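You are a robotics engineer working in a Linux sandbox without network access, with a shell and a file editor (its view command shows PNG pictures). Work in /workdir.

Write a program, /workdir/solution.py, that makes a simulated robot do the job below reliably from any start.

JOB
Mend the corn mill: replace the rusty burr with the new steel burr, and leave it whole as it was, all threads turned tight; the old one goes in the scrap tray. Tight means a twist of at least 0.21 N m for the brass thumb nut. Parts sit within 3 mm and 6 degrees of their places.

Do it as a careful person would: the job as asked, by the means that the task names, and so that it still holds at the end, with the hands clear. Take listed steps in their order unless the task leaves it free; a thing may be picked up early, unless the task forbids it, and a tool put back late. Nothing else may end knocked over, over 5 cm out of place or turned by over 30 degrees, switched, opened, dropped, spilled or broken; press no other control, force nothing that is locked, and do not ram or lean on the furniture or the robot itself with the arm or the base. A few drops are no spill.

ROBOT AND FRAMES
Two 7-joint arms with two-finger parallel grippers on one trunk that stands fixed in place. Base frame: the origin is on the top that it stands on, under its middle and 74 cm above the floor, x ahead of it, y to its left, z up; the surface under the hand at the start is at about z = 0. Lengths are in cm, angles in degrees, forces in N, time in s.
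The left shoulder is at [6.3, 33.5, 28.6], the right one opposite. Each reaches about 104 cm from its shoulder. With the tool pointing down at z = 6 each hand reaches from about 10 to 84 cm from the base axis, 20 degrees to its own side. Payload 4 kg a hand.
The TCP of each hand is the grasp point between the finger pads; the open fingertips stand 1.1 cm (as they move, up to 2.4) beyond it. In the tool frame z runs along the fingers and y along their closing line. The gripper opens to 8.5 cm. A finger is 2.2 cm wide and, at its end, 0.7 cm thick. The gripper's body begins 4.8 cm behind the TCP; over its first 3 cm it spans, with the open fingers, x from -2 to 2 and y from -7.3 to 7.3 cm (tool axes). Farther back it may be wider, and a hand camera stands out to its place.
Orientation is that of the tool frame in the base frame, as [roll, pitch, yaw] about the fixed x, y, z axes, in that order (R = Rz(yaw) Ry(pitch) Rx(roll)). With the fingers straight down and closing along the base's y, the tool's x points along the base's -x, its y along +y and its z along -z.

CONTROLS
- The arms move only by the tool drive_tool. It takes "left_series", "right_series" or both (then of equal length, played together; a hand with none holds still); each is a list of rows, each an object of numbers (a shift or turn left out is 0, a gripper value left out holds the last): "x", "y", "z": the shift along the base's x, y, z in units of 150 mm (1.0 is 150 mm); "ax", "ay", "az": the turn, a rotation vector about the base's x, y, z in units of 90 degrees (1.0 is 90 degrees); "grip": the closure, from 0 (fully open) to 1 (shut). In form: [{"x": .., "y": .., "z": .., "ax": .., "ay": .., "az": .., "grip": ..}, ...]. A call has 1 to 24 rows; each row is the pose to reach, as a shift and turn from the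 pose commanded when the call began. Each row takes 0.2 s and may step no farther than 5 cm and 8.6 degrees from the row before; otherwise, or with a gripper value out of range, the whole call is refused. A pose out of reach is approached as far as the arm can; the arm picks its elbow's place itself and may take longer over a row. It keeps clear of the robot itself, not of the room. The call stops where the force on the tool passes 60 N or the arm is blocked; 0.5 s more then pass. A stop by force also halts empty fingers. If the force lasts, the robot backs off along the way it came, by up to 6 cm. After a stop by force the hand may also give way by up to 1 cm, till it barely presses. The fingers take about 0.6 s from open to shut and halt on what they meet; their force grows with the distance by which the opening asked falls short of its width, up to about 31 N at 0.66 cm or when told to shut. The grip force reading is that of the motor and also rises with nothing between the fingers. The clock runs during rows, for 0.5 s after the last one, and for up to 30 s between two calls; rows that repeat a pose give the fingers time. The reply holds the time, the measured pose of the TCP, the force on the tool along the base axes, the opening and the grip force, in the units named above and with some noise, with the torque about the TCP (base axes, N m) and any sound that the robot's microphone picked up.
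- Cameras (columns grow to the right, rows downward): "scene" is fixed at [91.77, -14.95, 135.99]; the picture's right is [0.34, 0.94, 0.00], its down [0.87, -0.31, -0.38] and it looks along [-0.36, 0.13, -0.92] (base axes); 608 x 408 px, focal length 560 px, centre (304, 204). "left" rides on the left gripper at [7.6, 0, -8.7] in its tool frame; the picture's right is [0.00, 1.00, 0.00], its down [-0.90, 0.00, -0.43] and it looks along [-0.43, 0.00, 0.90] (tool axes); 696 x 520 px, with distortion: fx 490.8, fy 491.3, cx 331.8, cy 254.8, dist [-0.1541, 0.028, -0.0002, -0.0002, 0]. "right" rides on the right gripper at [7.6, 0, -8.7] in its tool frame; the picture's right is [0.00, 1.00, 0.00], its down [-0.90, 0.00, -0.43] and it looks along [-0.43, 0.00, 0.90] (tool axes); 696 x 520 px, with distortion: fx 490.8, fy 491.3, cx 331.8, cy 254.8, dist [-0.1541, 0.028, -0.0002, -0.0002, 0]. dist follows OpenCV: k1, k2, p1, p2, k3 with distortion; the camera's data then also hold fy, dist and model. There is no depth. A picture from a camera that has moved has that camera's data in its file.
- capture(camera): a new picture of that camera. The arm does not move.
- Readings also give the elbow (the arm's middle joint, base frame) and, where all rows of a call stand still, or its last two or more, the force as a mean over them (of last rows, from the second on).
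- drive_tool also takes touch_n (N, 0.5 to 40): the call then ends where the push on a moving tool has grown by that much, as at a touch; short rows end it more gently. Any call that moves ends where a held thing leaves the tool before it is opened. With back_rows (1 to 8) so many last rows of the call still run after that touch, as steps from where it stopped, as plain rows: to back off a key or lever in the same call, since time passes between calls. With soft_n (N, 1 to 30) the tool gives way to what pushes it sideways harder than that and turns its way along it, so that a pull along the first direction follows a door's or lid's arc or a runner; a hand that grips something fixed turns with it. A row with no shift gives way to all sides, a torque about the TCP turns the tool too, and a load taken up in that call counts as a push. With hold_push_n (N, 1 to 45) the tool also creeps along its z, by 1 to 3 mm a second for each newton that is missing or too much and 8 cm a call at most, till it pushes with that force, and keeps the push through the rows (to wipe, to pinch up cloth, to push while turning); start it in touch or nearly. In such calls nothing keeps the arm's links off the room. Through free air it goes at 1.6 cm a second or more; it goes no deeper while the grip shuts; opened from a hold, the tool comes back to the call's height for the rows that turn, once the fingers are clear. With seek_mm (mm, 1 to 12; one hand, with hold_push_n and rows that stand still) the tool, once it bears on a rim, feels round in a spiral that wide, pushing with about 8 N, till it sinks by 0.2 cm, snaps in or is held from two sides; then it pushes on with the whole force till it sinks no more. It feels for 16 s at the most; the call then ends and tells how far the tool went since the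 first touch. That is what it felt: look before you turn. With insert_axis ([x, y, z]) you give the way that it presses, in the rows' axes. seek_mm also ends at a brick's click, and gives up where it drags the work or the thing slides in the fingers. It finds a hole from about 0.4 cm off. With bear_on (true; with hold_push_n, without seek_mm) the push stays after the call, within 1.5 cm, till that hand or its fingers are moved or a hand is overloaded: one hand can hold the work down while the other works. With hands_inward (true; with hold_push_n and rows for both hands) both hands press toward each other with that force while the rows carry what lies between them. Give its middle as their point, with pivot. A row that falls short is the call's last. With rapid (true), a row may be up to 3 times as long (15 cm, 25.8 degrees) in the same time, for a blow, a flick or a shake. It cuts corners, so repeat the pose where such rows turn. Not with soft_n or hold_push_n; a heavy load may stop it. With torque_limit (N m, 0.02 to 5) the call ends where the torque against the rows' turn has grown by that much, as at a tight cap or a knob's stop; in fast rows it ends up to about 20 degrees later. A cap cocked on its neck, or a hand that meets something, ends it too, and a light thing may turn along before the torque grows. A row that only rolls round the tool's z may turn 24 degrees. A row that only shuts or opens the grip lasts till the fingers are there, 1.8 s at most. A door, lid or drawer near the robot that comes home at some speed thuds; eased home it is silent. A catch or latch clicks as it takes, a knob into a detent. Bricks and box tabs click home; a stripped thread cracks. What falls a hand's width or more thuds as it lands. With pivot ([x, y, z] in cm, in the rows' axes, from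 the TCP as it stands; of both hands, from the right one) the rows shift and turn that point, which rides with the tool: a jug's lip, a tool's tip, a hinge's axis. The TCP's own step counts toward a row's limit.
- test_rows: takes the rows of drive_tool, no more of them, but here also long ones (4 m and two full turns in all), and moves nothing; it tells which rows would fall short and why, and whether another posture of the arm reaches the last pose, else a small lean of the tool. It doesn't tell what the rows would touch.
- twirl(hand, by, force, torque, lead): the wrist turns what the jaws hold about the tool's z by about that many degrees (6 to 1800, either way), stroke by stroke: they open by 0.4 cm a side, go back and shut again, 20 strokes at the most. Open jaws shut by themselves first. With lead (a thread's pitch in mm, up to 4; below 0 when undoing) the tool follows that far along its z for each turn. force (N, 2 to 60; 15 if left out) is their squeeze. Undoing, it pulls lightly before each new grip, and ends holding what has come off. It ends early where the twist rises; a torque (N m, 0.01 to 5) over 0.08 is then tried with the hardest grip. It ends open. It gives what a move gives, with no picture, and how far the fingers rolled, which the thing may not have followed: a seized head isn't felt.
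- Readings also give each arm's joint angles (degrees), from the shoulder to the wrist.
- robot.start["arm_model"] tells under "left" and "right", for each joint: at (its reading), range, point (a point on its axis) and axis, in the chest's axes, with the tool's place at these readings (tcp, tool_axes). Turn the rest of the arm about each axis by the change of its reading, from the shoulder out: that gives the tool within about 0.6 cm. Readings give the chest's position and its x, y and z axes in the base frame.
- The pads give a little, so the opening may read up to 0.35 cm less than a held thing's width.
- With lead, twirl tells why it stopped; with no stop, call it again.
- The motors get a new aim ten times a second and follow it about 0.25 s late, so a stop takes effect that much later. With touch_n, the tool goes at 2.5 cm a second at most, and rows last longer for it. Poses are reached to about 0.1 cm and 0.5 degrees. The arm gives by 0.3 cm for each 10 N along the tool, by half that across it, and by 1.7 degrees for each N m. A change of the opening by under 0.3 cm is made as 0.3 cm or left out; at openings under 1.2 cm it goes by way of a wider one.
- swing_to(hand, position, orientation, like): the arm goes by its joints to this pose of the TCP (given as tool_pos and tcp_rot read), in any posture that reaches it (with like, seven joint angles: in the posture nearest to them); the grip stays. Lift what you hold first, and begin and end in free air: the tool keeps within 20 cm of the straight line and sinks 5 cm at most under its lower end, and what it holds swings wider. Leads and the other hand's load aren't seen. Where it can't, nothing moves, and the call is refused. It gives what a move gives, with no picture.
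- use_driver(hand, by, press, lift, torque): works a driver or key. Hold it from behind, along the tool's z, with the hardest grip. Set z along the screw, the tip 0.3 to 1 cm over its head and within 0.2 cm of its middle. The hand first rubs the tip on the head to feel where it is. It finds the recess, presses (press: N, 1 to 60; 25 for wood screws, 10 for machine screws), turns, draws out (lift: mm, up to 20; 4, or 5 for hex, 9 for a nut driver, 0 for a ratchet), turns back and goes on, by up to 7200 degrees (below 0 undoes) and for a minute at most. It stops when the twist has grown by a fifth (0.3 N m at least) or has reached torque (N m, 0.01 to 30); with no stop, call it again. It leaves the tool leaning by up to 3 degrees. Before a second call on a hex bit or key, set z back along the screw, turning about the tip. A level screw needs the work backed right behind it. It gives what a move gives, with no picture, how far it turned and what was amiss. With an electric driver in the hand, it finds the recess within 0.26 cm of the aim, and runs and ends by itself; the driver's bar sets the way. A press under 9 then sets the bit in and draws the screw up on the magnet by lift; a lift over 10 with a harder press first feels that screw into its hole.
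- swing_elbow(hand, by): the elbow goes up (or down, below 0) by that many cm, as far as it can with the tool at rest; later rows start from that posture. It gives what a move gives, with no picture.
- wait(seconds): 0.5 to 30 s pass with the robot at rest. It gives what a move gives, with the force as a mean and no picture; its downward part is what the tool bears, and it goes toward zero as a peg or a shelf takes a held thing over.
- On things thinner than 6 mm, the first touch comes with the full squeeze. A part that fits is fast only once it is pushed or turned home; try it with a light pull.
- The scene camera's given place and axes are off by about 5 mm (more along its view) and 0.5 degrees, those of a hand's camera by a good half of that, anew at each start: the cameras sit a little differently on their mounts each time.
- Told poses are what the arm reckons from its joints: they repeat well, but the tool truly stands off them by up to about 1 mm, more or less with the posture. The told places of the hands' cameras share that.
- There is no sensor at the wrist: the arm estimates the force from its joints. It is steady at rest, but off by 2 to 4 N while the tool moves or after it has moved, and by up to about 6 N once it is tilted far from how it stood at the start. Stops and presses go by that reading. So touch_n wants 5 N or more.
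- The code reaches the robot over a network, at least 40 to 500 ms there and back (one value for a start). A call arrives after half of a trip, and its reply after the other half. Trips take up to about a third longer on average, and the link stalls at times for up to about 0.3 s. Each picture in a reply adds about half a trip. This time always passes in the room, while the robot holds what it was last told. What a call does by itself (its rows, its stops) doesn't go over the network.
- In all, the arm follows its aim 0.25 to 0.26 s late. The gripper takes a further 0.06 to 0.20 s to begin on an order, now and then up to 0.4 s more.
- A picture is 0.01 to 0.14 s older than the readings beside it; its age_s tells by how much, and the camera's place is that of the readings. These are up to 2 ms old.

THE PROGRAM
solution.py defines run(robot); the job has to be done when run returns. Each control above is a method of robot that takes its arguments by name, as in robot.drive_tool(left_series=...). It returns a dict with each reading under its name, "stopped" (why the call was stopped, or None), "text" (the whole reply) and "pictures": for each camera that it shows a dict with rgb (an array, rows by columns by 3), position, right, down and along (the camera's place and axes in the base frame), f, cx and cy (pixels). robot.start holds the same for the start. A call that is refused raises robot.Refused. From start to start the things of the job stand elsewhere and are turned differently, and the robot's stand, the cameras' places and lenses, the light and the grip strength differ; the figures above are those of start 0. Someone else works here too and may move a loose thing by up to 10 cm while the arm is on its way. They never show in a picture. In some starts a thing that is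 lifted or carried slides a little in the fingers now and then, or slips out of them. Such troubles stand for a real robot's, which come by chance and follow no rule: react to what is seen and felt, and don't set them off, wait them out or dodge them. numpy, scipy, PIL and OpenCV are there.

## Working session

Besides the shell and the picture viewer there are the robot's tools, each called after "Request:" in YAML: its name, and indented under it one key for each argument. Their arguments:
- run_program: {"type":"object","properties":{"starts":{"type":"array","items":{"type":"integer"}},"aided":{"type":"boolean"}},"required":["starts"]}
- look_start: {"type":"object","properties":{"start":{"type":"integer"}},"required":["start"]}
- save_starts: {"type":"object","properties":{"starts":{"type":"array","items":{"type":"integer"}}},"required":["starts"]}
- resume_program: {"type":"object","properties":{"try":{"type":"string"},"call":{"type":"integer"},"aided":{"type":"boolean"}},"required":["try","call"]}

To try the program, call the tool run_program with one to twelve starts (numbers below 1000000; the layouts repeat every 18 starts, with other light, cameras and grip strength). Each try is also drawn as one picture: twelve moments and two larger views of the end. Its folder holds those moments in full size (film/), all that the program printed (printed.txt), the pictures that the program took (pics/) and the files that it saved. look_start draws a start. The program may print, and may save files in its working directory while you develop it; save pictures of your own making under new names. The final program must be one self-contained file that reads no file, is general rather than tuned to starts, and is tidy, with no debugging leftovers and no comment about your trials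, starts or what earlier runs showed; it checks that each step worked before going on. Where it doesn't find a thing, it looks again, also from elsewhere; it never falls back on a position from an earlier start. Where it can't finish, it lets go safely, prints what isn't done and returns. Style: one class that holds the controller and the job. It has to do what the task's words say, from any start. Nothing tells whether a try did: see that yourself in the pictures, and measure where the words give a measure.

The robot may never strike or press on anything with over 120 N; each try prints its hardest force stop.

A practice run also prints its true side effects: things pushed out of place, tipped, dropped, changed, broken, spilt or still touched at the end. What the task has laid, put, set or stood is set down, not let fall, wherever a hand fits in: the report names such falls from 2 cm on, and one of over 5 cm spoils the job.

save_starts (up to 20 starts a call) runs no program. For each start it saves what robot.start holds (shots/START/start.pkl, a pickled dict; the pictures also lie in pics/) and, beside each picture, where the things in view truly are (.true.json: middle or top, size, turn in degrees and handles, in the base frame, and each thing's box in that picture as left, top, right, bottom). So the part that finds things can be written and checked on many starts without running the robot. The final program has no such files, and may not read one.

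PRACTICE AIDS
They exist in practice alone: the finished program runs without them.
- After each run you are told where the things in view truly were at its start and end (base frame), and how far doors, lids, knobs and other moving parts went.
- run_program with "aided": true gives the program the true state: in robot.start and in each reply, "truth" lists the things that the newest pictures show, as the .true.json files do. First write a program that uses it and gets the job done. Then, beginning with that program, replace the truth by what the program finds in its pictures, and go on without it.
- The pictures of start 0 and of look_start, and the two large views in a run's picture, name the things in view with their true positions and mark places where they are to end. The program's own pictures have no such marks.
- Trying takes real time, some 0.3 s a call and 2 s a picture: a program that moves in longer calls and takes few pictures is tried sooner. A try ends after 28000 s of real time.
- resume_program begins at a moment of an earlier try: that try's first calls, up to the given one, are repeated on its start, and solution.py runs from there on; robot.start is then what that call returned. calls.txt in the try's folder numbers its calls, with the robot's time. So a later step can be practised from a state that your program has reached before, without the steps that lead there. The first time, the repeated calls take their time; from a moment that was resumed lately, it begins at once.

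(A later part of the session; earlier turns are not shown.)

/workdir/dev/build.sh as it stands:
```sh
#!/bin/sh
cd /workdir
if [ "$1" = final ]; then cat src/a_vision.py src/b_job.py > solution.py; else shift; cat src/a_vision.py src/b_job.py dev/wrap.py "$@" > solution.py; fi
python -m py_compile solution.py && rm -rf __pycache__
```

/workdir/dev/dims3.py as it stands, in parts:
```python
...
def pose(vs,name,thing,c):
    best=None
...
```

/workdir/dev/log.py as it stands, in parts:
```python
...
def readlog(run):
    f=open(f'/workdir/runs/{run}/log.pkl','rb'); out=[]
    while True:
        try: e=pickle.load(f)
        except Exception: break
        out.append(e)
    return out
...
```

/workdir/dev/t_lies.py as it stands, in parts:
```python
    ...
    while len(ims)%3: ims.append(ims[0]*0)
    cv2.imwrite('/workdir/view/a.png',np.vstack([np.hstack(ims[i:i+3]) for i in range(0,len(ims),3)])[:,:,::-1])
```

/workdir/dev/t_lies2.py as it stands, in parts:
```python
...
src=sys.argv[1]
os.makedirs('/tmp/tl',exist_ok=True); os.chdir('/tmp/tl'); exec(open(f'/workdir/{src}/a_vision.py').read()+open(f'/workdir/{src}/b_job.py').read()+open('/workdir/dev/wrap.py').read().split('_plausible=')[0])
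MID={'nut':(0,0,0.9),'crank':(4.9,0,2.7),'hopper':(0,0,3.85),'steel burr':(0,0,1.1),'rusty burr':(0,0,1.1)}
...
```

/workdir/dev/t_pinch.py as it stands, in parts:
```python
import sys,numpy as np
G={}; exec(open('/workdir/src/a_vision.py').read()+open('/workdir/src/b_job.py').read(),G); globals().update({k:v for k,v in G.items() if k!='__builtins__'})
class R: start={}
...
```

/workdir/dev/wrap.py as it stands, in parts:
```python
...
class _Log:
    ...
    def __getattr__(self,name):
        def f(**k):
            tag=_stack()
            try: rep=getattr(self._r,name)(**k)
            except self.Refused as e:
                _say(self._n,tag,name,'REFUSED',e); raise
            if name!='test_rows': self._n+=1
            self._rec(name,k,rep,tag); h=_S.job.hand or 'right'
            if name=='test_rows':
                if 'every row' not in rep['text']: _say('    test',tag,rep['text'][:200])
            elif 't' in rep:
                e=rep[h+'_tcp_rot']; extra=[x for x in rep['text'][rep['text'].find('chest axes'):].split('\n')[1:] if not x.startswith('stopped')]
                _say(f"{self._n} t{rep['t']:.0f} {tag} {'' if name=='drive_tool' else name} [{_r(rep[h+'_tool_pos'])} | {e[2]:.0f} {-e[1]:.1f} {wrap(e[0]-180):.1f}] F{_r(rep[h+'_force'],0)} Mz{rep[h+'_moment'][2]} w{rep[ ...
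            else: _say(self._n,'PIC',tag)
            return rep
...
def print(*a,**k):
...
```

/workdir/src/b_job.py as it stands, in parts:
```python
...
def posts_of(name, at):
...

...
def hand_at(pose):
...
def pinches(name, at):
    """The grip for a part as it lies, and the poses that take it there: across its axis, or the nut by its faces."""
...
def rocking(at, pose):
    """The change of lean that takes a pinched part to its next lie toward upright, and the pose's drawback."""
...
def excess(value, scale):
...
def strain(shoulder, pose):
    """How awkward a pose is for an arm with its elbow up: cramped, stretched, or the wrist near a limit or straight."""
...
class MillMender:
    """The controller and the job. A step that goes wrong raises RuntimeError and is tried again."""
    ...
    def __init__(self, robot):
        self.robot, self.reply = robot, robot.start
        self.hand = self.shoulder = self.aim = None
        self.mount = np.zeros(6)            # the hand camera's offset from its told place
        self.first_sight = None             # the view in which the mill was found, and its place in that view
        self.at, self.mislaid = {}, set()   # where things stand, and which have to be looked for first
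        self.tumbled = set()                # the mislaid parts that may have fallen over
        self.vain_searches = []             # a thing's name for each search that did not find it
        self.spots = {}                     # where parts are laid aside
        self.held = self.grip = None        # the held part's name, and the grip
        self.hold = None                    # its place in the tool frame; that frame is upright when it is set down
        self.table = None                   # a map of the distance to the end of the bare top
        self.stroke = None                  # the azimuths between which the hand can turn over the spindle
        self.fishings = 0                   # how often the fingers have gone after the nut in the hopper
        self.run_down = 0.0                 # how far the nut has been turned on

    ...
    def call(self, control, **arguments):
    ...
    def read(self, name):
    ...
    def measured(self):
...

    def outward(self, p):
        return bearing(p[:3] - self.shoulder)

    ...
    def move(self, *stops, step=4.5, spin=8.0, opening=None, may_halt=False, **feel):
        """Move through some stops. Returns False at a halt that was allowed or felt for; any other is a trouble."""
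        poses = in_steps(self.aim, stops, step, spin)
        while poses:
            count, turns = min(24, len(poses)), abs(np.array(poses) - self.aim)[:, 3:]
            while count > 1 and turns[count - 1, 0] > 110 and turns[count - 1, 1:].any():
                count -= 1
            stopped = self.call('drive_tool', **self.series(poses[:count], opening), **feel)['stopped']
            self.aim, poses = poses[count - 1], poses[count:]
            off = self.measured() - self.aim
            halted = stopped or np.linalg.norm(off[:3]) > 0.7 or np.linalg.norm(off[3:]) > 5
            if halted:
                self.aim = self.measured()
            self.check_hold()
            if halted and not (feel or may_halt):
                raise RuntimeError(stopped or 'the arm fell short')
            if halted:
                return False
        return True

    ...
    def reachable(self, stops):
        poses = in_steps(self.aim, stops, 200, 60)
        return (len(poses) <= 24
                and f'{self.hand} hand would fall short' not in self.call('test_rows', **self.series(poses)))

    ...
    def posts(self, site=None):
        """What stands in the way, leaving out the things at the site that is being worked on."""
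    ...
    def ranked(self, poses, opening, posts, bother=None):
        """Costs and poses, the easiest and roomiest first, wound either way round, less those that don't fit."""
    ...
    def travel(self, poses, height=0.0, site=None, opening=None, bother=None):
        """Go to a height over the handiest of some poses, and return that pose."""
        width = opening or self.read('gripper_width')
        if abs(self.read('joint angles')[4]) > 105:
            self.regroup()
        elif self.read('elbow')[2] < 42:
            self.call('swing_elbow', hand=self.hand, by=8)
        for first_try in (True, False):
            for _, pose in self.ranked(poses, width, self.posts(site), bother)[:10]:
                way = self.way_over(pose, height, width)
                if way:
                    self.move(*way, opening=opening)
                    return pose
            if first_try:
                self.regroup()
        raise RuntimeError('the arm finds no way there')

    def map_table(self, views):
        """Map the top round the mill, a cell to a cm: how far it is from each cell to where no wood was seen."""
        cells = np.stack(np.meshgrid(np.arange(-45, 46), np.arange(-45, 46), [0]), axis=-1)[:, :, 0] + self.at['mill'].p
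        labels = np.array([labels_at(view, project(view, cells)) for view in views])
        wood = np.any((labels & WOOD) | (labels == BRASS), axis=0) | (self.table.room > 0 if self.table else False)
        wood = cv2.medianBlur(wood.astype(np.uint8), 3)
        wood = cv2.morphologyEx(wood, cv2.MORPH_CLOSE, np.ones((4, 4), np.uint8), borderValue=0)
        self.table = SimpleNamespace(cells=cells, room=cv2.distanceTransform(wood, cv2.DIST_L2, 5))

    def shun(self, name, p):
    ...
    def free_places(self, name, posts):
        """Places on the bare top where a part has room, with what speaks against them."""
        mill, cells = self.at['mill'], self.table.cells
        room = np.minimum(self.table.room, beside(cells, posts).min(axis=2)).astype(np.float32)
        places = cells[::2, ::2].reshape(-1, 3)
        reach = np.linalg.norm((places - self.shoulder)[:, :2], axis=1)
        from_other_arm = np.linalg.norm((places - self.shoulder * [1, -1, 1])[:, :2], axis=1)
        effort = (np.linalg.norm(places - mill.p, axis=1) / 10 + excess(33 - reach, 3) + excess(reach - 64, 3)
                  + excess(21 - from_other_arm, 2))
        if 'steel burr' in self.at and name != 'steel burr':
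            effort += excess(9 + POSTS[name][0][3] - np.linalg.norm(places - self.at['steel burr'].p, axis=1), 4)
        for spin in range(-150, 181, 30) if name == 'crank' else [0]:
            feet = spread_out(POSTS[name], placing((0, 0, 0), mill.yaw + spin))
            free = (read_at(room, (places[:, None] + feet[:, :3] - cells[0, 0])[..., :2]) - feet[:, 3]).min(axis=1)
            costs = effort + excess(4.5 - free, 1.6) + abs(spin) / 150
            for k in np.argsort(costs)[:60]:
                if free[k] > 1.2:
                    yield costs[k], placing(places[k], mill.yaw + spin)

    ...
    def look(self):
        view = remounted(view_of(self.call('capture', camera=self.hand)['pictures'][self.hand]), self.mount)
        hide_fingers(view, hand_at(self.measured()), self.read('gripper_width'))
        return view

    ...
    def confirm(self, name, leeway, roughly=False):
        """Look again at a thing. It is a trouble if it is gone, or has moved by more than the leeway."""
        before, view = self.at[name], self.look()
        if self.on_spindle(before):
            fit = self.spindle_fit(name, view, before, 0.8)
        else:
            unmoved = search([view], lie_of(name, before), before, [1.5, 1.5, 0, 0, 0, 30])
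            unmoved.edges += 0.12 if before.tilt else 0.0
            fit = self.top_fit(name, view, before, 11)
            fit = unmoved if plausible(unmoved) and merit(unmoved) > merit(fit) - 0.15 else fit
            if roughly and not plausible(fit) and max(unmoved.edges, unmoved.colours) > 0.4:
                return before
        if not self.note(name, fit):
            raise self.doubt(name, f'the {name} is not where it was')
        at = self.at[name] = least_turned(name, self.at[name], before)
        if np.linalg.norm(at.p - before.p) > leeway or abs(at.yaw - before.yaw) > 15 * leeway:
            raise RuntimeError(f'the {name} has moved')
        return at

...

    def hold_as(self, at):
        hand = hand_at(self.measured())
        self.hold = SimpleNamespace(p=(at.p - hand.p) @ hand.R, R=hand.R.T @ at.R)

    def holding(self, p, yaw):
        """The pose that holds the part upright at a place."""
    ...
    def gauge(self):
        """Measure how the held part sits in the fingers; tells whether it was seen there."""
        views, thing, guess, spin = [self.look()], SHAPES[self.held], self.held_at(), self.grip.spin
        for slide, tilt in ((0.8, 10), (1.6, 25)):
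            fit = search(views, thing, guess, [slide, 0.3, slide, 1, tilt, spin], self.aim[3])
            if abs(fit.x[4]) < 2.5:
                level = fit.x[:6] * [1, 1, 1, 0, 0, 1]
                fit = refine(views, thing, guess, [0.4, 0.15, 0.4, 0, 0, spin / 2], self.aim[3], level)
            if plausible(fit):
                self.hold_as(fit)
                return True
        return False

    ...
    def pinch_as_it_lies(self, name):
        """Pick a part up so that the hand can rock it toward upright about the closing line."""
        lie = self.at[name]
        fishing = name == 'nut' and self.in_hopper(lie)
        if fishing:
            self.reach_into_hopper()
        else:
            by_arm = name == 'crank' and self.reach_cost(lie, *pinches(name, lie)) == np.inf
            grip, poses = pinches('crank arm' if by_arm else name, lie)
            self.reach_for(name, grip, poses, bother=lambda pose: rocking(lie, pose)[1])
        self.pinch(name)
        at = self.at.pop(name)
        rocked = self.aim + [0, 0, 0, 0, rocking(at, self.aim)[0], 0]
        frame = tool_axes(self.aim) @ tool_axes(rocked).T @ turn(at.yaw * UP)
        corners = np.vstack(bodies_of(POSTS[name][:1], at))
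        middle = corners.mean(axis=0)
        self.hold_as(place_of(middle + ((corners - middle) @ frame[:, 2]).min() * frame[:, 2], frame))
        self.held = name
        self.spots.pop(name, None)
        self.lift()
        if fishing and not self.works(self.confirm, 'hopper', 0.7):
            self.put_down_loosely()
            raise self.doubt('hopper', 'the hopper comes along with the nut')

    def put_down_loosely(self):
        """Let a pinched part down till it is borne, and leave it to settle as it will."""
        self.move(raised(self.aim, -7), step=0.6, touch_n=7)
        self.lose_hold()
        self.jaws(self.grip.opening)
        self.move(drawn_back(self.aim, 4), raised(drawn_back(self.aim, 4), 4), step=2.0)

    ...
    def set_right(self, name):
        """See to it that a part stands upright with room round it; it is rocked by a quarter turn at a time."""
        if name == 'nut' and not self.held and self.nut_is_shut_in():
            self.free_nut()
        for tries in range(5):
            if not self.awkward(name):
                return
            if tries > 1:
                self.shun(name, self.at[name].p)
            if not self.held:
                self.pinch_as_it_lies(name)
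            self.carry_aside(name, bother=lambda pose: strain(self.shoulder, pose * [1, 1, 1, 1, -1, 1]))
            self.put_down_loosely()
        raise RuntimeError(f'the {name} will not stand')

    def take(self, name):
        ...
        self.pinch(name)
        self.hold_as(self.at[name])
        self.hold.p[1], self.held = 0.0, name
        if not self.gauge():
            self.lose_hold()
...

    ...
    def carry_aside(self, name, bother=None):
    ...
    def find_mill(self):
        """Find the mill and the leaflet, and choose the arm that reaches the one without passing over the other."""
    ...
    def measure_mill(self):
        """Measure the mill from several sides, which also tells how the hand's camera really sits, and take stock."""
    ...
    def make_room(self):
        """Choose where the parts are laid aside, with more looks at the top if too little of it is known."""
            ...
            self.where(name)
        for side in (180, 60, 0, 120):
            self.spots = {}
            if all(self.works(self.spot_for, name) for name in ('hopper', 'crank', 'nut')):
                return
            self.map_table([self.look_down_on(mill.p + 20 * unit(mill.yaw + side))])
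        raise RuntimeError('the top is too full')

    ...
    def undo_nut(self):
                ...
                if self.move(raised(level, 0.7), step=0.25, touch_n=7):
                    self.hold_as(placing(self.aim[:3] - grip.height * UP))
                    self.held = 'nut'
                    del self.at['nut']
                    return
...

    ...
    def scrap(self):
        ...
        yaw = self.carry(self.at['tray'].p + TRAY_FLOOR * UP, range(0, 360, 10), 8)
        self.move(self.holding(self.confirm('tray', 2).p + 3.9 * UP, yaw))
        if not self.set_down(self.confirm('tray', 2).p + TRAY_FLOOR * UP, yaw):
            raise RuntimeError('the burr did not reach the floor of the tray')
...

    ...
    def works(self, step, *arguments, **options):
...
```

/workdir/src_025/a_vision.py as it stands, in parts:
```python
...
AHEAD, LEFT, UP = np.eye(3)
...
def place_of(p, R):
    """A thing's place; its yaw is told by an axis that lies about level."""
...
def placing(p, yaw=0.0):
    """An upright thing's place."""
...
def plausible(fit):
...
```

```bash
cd /workdir && cat > /tmp/e.py <<'EOF'
p='src/b_job.py'; s=open(p).read()
def rep(a,b):
    global s
    assert s.count(a)==1,(s.count(a),a)
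    s=s.replace(a,b)
# inland
rep('''        """Map the top round the mill, a cell to a cm: how far it is from each cell to where no wood was seen."""
''','''        """Map the top round the mill, a cell to a cm: how far it is to where no wood was seen, and to the brink."""
''')
rep("""        self.table = SimpleNamespace(cells=cells, room=cv2.distanceTransform(wood, cv2.DIST_L2, 5))
""","""        known = np.vstack([np.argwhere(wood)[:, ::-1], self.posts()[:, :2] - cells[0, 0, :2]])
        top = cv2.fillConvexPoly(np.zeros_like(wood), cv2.convexHull(known.astype(np.int32)), 1)
        room, inland = (cv2.distanceTransform(area, cv2.DIST_L2, 5) for area in (wood, top))
        self.table = SimpleNamespace(cells=cells, room=room, inland=inland)
""")
rep("""                  + excess(21 - from_other_arm, 2))
""","""                  + excess(21 - from_other_arm, 2))
        # Should a part slip, it must not roll off the top; the nut rolls best.
        effort += excess((28 if name == 'nut' else 18) - self.table.inland[::2, ::2].ravel(), 5)
""")
rep("""        for side in (180, 60, 0, 120):
            self.spots = {}
            if all(self.works(self.spot_for, name) for name in ('hopper', 'crank', 'nut')):
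                return
""","""        for side in (180, 60, 0, 120):
            for names in (('nut', 'hopper', 'crank'), ('hopper', 'crank', 'nut')):
                self.spots = {}
                if all(self.works(self.spot_for, name) for name in names):
                    return
""")
# settle
rep("""            off = self.measured() - self.aim
            halted = stopped or np.linalg.norm(off[:3]) > 0.7 or np.linalg.norm(off[3:]) > 5
""","""            if not stopped and self.astray():
                self.call('wait', seconds=1)        # a stretched arm swings for a moment
            halted = stopped or self.astray()
""")
rep("""    def outward(self, p):
""","""    def astray(self):
        off = self.measured() - self.aim
        return np.linalg.norm(off[:3]) > 0.7 or np.linalg.norm(off[3:]) > 5

    def outward(self, p):
""")
rep("""        self.move(self.holding(self.confirm('tray', 2).p + 3.9 * UP, yaw))
""","""        self.move(self.holding(self.confirm('tray', 2).p + 3.9 * UP, yaw), step=1.0)
""")
# roughly
rep("""            if roughly and not plausible(fit) and max(unmoved.edges, unmoved.colours) > 0.4:
""","""            if roughly and not plausible(fit):
""")
rep('''        """Look again at a thing. It is a trouble if it is gone, or has moved by more than the leeway."""
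''','''        """Look again at a thing. It is a trouble if it has moved by more than the leeway, or isn't seen;
        roughly lets the latter pass, for a thing that may be hidden from here and is felt for next."""
''')
# flipped shoulder
rep("""        if abs(self.read('joint angles')[4]) > 105:
""","""        joints = self.read('joint angles')
        if abs(joints[4]) > 105 or joints[1] < -30:
""")
# lookahead
rep("""        self.table = None     ""","""        self.lie = None                     # the place in the tool frame at which a pinched part really is
        self.table = None     """)
rep("""        self.hold_as(place_of(middle + ((corners - middle) @ frame[:, 2]).min() * frame[:, 2], frame))
        self.held = name
""","""        self.hold = self.in_hand(place_of(middle + ((corners - middle) @ frame[:, 2]).min() * frame[:, 2], frame))
        self.held, self.lie = name, self.in_hand(at)
""")
rep("""    def hold_as(self, at):
        hand = hand_at(self.measured())
        self.hold = SimpleNamespace(p=(at.p - hand.p) @ hand.R, R=hand.R.T @ at.R)
""","""    def in_hand(self, at):
        hand = hand_at(self.measured())
        return SimpleNamespace(p=(at.p - hand.p) @ hand.R, R=hand.R.T @ at.R)
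""")
rep("                self.hold_as(fit)\n","                self.hold = self.in_hand(fit)\n")
rep("""        self.hold_as(self.at[name])
        self.hold.p[1], self.held = 0.0, name
""","""        self.held, self.hold = name, self.in_hand(self.at[name])
        self.hold.p[1] = 0.0
""")
rep("""                    self.hold_as(placing(self.aim[:3] - grip.height * UP))
                    self.held = 'nut'
""","""                    self.held, self.hold = 'nut', self.in_hand(placing(self.aim[:3] - grip.height * UP))
""")
rep("""            self.carry_aside(name, bother=lambda pose: strain(self.shoulder, pose * [1, 1, 1, 1, -1, 1]))
""","""            self.carry_aside(name, bother=self.rocking_left)
""")
rep("""    def put_down_loosely(self):
""","""    def rocking_left(self, pose):
        \"\"\"The cost of the next quarter turn, if the pinched part needs one after it is set down from a pose.\"\"\"
        hand = hand_at(pose)
        at = place_of(hand.p + hand.R @ self.lie.p, hand.R @ self.lie.R)
        if at.tilt < 45:
            return 0.0
        grip, poses = pinches(self.held, at)
        options = self.ranked(poses, grip.opening + 1, self.posts(), lambda pinch: rocking(at, pinch)[1])
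        return min([25.0] + [cost for cost, _ in options])

    def put_down_loosely(self):
""")
open(p,'w').write(s)
EOF
python /tmp/e.py && grep -n "hold_as" src/b_job.py dev/*.py | head; sh dev/build.sh dev
cat > dev/t_spots.py <<'EOF'
"""replay the start of logged runs (pictures from the log, every row reachable) and draw the map and the spots"""
import sys,pickle,numpy as np,cv2,time
src=sys.argv[1]; G={}; exec(open(f'/workdir/{src}/a_vision.py').read()+open(f'/workdir/{src}/b_job.py').read(),G); globals().update({k:v for k,v in G.items() if k not in('__builtins__','run')})
def load(run):
    f=open(f'/workdir/runs/{run}/log.pkl','rb'); out=[]
    try:
        while len(out)<60: out.append(pickle.load(f))
    except EOFError: pass
    for r in out:
        for p in r['rep']['pictures'].values(): p['rgb']=cv2.imdecode(np.frombuffer(p['rgb'],np.uint8),1)
    return out
class R:
    class Refused(Exception): pass
    def __init__(s,log): s.log=log[1:]; s.start=log[0]['rep']; s.free=False
    def __getattr__(s,name):
        def f(**k):
            if s.free and name=='test_rows': return dict(stopped=None,text='every row',pictures={})
            r=s.log.pop(0); assert r['name']==name,(r['name'],name); return r['rep']
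        return f
import os
def state(run):
    c=f'/tmp/spots_{run}.pkl'
    if os.path.exists(c): return pickle.load(open(c,'rb'))
    r=R(load(run)); J=MillMender(r); keep={}; mt=J.map_table
    J.map_table=lambda views: keep.update(views=views)
    J.find_mill(); J.measure_mill()
    st=({k:v for k,v in vars(J).items() if k not in('robot','map_table','first_sight')},[SimpleNamespace(**dict(vars(v),image=None,grain=None)) for v in keep['views']]); pickle.dump(st,open(c,'wb')); return st
tiles=[]
for run in sys.argv[2:]:
    d,views=state(run); r=R.__new__(R); r.free=True; r.start=None; J=MillMender(r); vars(J).update(d); J.map_table(views); t=time.time()
    try: J.make_room()
    except Exception as e: print(run,'ERR',repr(e)[:80])
    o=J.table.cells[0,0,:2]; S=3.5; inl=getattr(J.table,'inland',J.table.room)
    print(run,J.hand,{n:(int(a.p[0]+.5),int(a.p[1]),round(a.yaw),int(inl[int(a.p[1]-o[1]),int(a.p[0]-o[0])])) for n,a in J.spots.items()},f'{time.time()-t:.1f}s')
    im=np.dstack([(J.table.room>0)*90+(inl>0)*60]*3).astype(np.uint8); im=cv2.resize(im,None,fx=S,fy=S,interpolation=0)
    for P,c in [(J.posts(),(200,80,80))]+[(posts_of(n,a),{'nut':(0,220,255),'hopper':(255,255,255),'crank':(0,0,255)}[n]) for n,a in J.spots.items()]:
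        for x,y,_,rad in P: cv2.circle(im,(int((x-o[0])*S),int((y-o[1])*S)),int(rad*S),c,1 if c[0]==200 else -1)
    im=np.ascontiguousarray(im[::-1]); cv2.putText(im,run,(3,12),0,0.4,(0,255,0)); tiles.append(im)
while len(tiles)%4: tiles.append(tiles[0]*0)
cv2.imwrite('/workdir/view/a.png',np.vstack([np.hstack(tiles[k:k+4]) for k in range(0,len(tiles),4)]))
EOF
RUNS="020_start76 020_start77 020_start78 020_start79 020_start80 020_start81 020_start82 020_start83 020_start84 020_start85 020_start86 020_start87 026_start124 026_start125 026_start128 026_start129 024_start108 026_start109"; echo $RUNS > /tmp/RUNS; timeout 550 python dev/t_spots.py src $RUNS
```

```text
020_start76 right {'nut': (48, -13, 0, 45), 'hopper': (36, -21, 0, 31), 'crank': (46, -3, -30, 50)} 0.4s
020_start77 right {'nut': (46, -13, 0, 32), 'hopper': (32, -11, 0, 33), 'crank': (54, -13, -60, 30)} 0.4s
020_start78 right {'nut': (56, -13, 0, 41), 'hopper': (36, -19, 0, 32), 'crank': (64, -13, -60, 33)} 0.4s
020_start79 right {'nut': (46, -14, 0, 32), 'hopper': (34, -10, 0, 33), 'crank': (52, -10, -60, 26)} 0.4s
020_start80 right {'nut': (64, -16, 0, 33), 'hopper': (40, -12, 0, 39), 'crank': (64, -38, 60, 25)} 0.4s
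020_start81 right {'nut': (46, -13, 0, 41), 'hopper': (32, -11, 0, 33), 'crank': (54, -15, -30, 33)} 0.3s
020_start82 left {'nut': (0, -14, 90, 34), 'hopper': (26, -2, 90, 16), 'crank': (28, -26, 240, 21)} 0.3s
020_start83 right {'nut': (46, -14, 0, 40), 'hopper': (32, -12, 0, 33), 'crank': (56, -16, 90, 30)} 0.4s
020_start84 right {'nut': (46, -13, 0, 39), 'hopper': (34, -9, 0, 36), 'crank': (54, -11, -30, 32)} 0.4s
020_start85 left {'nut': (0, -13, 90, 28), 'hopper': (26, -31, 90, 23), 'crank': (28, -9, 90, 16)} 0.2s
020_start86 right {'nut': (46, -14, 0, 40), 'hopper': (34, -10, 0, 36), 'crank': (54, -14, 90, 32)} 0.4s
020_start87 right {'nut': (48, -13, 0, 43), 'hopper': (36, -19, 0, 32), 'crank': (38, -7, 120, 42)} 0.4s
026_start124 left {'nut': (24, -19, 90, 25), 'hopper': (-1, -15, 90, 26), 'crank': (26, -27, 150, 18)} 0.3s
026_start125 right {'nut': (56, -14, 0, 41), 'hopper': (36, -20, 0, 31), 'crank': (66, -16, 90, 31)} 0.4s
026_start128 right {'nut': (40, -6, 45, 30), 'hopper': (28, -8, 45, 27), 'crank': (48, -10, 225, 26)} 0.4s
026_start129 right {'nut': (45, 14, 45, 25), 'hopper': (27, -11, 45, 19), 'crank': (55, 12, 135, 16)} 0.3s
024_start108 right {'nut': (31, 6, 45, 32), 'hopper': (33, -17, 45, 27), 'crank': (57, -1, 105, 27)} 0.3s
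026_start109 right {'nut': (46, -14, 0, 40), 'hopper': (34, -10, 0, 36), 'crank': (56, -16, 90, 31)} 0.4s
```

View /workdir/view/a.png

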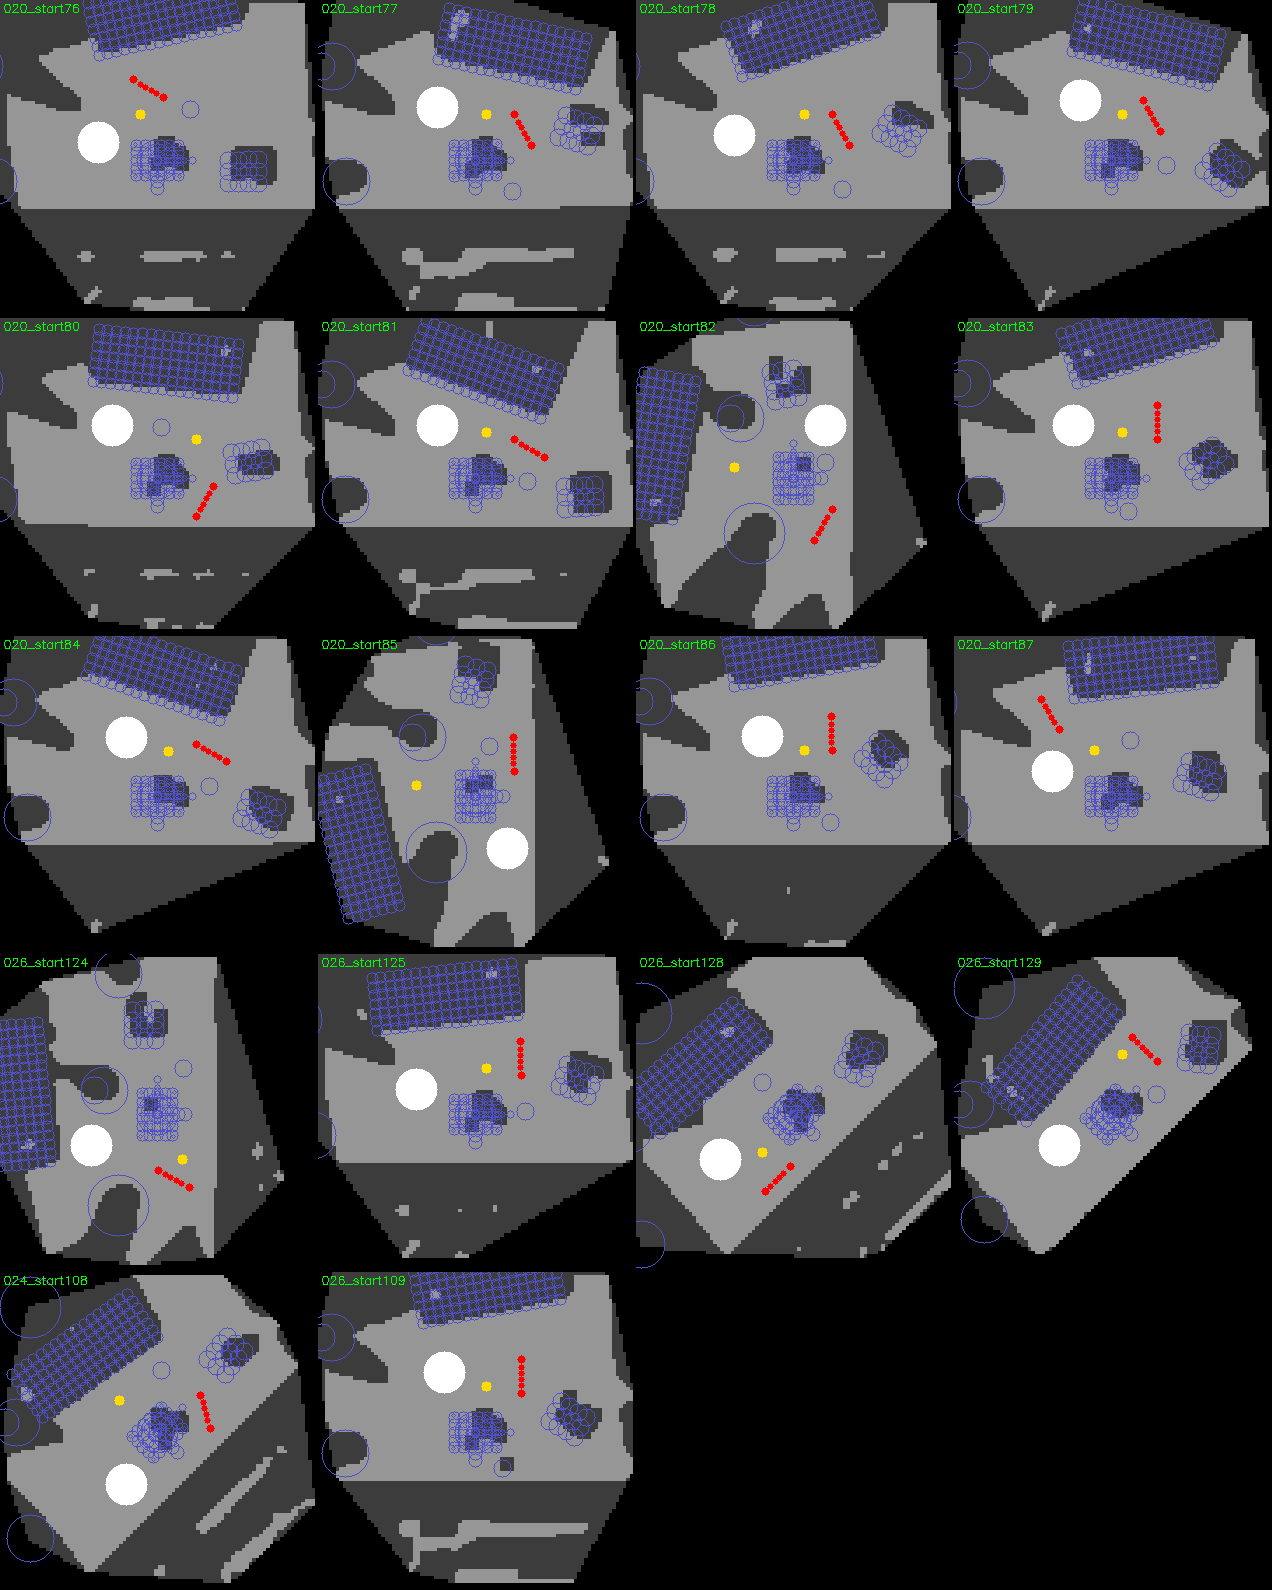

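```bash
cd /workdir && cat > /tmp/e.py <<'EOF'
p='src/b_job.py'; s=open(p).read()
def rep(a,b):
    global s
    assert s.count(a)==1,(s.count(a),a)
    s=s.replace(a,b)
rep("""        known = np.vstack([np.argwhere(wood)[:, ::-1], self.posts()[:, :2] - cells[0, 0, :2]])
""","""        pieces = cv2.connectedComponents(wood)[1]       # the smaller ones may be floorboards
        largest = np.argwhere(pieces == np.bincount(pieces.ravel(), wood.ravel()).argmax())
        known = np.vstack([largest[:, ::-1], self.posts()[:, :2] - cells[0, 0, :2]])
""")
open(p,'w').write(s)
EOF
python /tmp/e.py; timeout 550 python dev/t_spots.py src $(cat /tmp/RUNS)
```

```text
020_start76 right {'nut': (48, -13, 0, 28), 'hopper': (36, -21, 0, 20), 'crank': (46, -3, -30, 38)} 0.5s
020_start77 right {'nut': (46, -13, 0, 28), 'hopper': (32, -11, 0, 30), 'crank': (54, -13, -60, 28)} 0.4s
020_start78 right {'nut': (56, -13, 0, 28), 'hopper': (36, -19, 0, 22), 'crank': (64, -13, -60, 28)} 0.4s
020_start79 right {'nut': (46, -14, 0, 28), 'hopper': (34, -10, 0, 32), 'crank': (52, -10, -60, 26)} 0.4s
020_start80 right {'nut': (44, -14, 0, 28), 'hopper': (36, -22, 0, 20), 'crank': (62, -14, -60, 28)} 0.3s
020_start81 right {'nut': (46, -13, 0, 28), 'hopper': (32, -11, 0, 30), 'crank': (54, -15, -30, 26)} 0.4s
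020_start82 left {'nut': (0, -14, 90, 34), 'hopper': (26, -2, 90, 8), 'crank': (-5, -20, 90, 28)} 0.3s
020_start83 right {'nut': (46, -14, 0, 28), 'hopper': (32, -12, 0, 30), 'crank': (56, -16, 90, 26)} 0.4s
020_start84 right {'nut': (46, -13, 0, 27), 'hopper': (34, -9, 0, 31), 'crank': (54, -11, -30, 29)} 0.4s
020_start85 left {'nut': (0, -13, 90, 28), 'hopper': (26, -31, 90, 8), 'crank': (28, -9, 90, 6)} 0.2s
020_start86 right {'nut': (46, -14, 0, 28), 'hopper': (34, -10, 0, 32), 'crank': (54, -14, 90, 28)} 0.4s
020_start87 right {'nut': (48, -13, 0, 28), 'hopper': (36, -19, 0, 22), 'crank': (38, -7, 120, 34)} 0.4s
026_start124 left {'nut': (4, -13, 90, 30), 'hopper': (24, -23, 90, 10), 'crank': (-1, -15, 120, 26)} 0.3s
026_start125 right {'nut': (56, -14, 0, 28), 'hopper': (36, -20, 0, 22), 'crank': (66, -16, 90, 26)} 0.4s
026_start128 right {'nut': (32, 5, 45, 27), 'hopper': (32, -6, 45, 19), 'crank': (44, 19, -15, 29)} 0.4s
026_start129 right {'nut': (45, 14, 45, 25), 'hopper': (27, -11, 45, 19), 'crank': (55, 12, 135, 16)} 0.3s
024_start108 right {'nut': (31, 6, 45, 29), 'hopper': (23, -3, 45, 26), 'crank': (33, -11, -75, 15)} 0.4s
026_start109 right {'nut': (46, -14, 0, 28), 'hopper': (34, -10, 0, 32), 'crank': (56, -16, 90, 26)} 0.4s
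```

View /workdir/view/a.png

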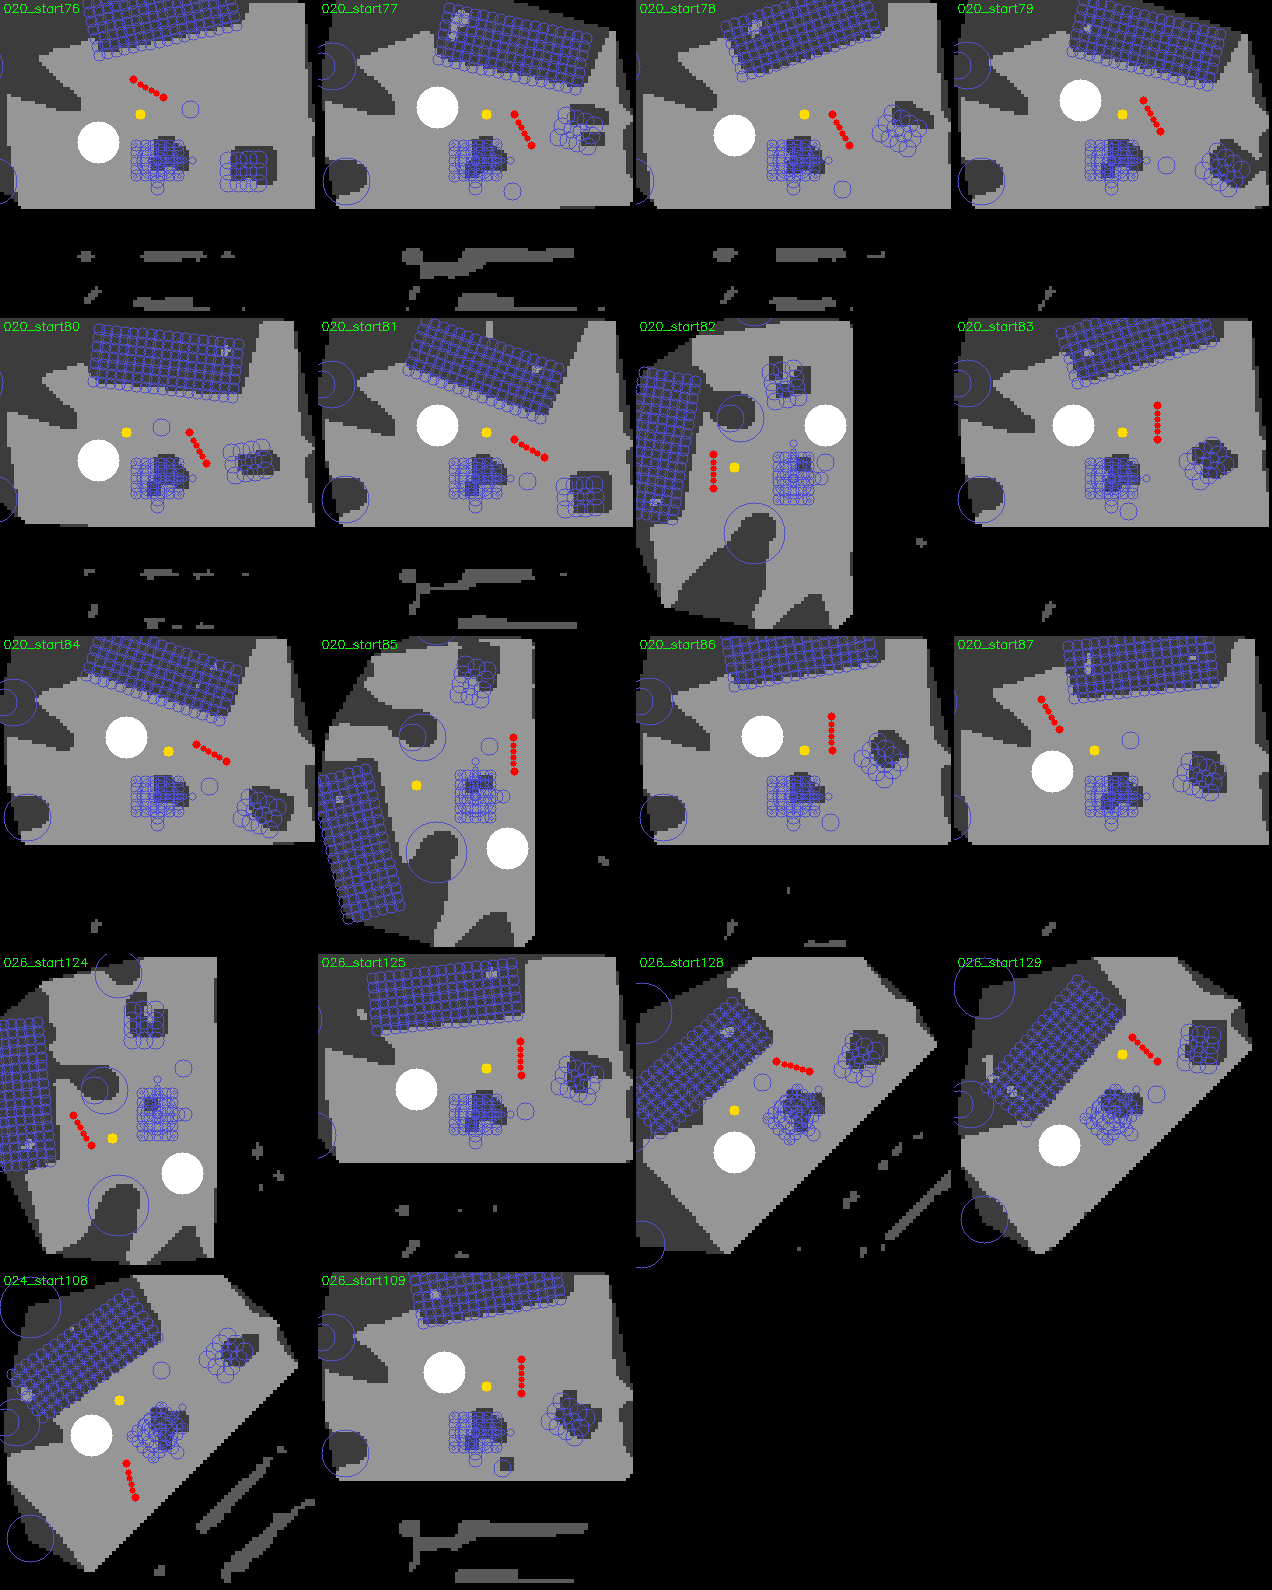

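```bash
cd /workdir && awk 'length>120{print FILENAME":"FNR":"length}' src/*.py; sh dev/build.sh dev; for s in 1 10; do timeout 250 python dev/dry.py $s 2>&1 | tail -2; done; cp -r src src_027
```

```text
t330 The mill is mended.
t330 cpu 6
cv2.error: OpenCV(4.12.0) /io/opencv/modules/imgproc/src/convhull.cpp:143: error: (-215:Assertion failed) total >= 0 && (depth == CV_32F || depth == CV_32S) in function 'convexHull'
```

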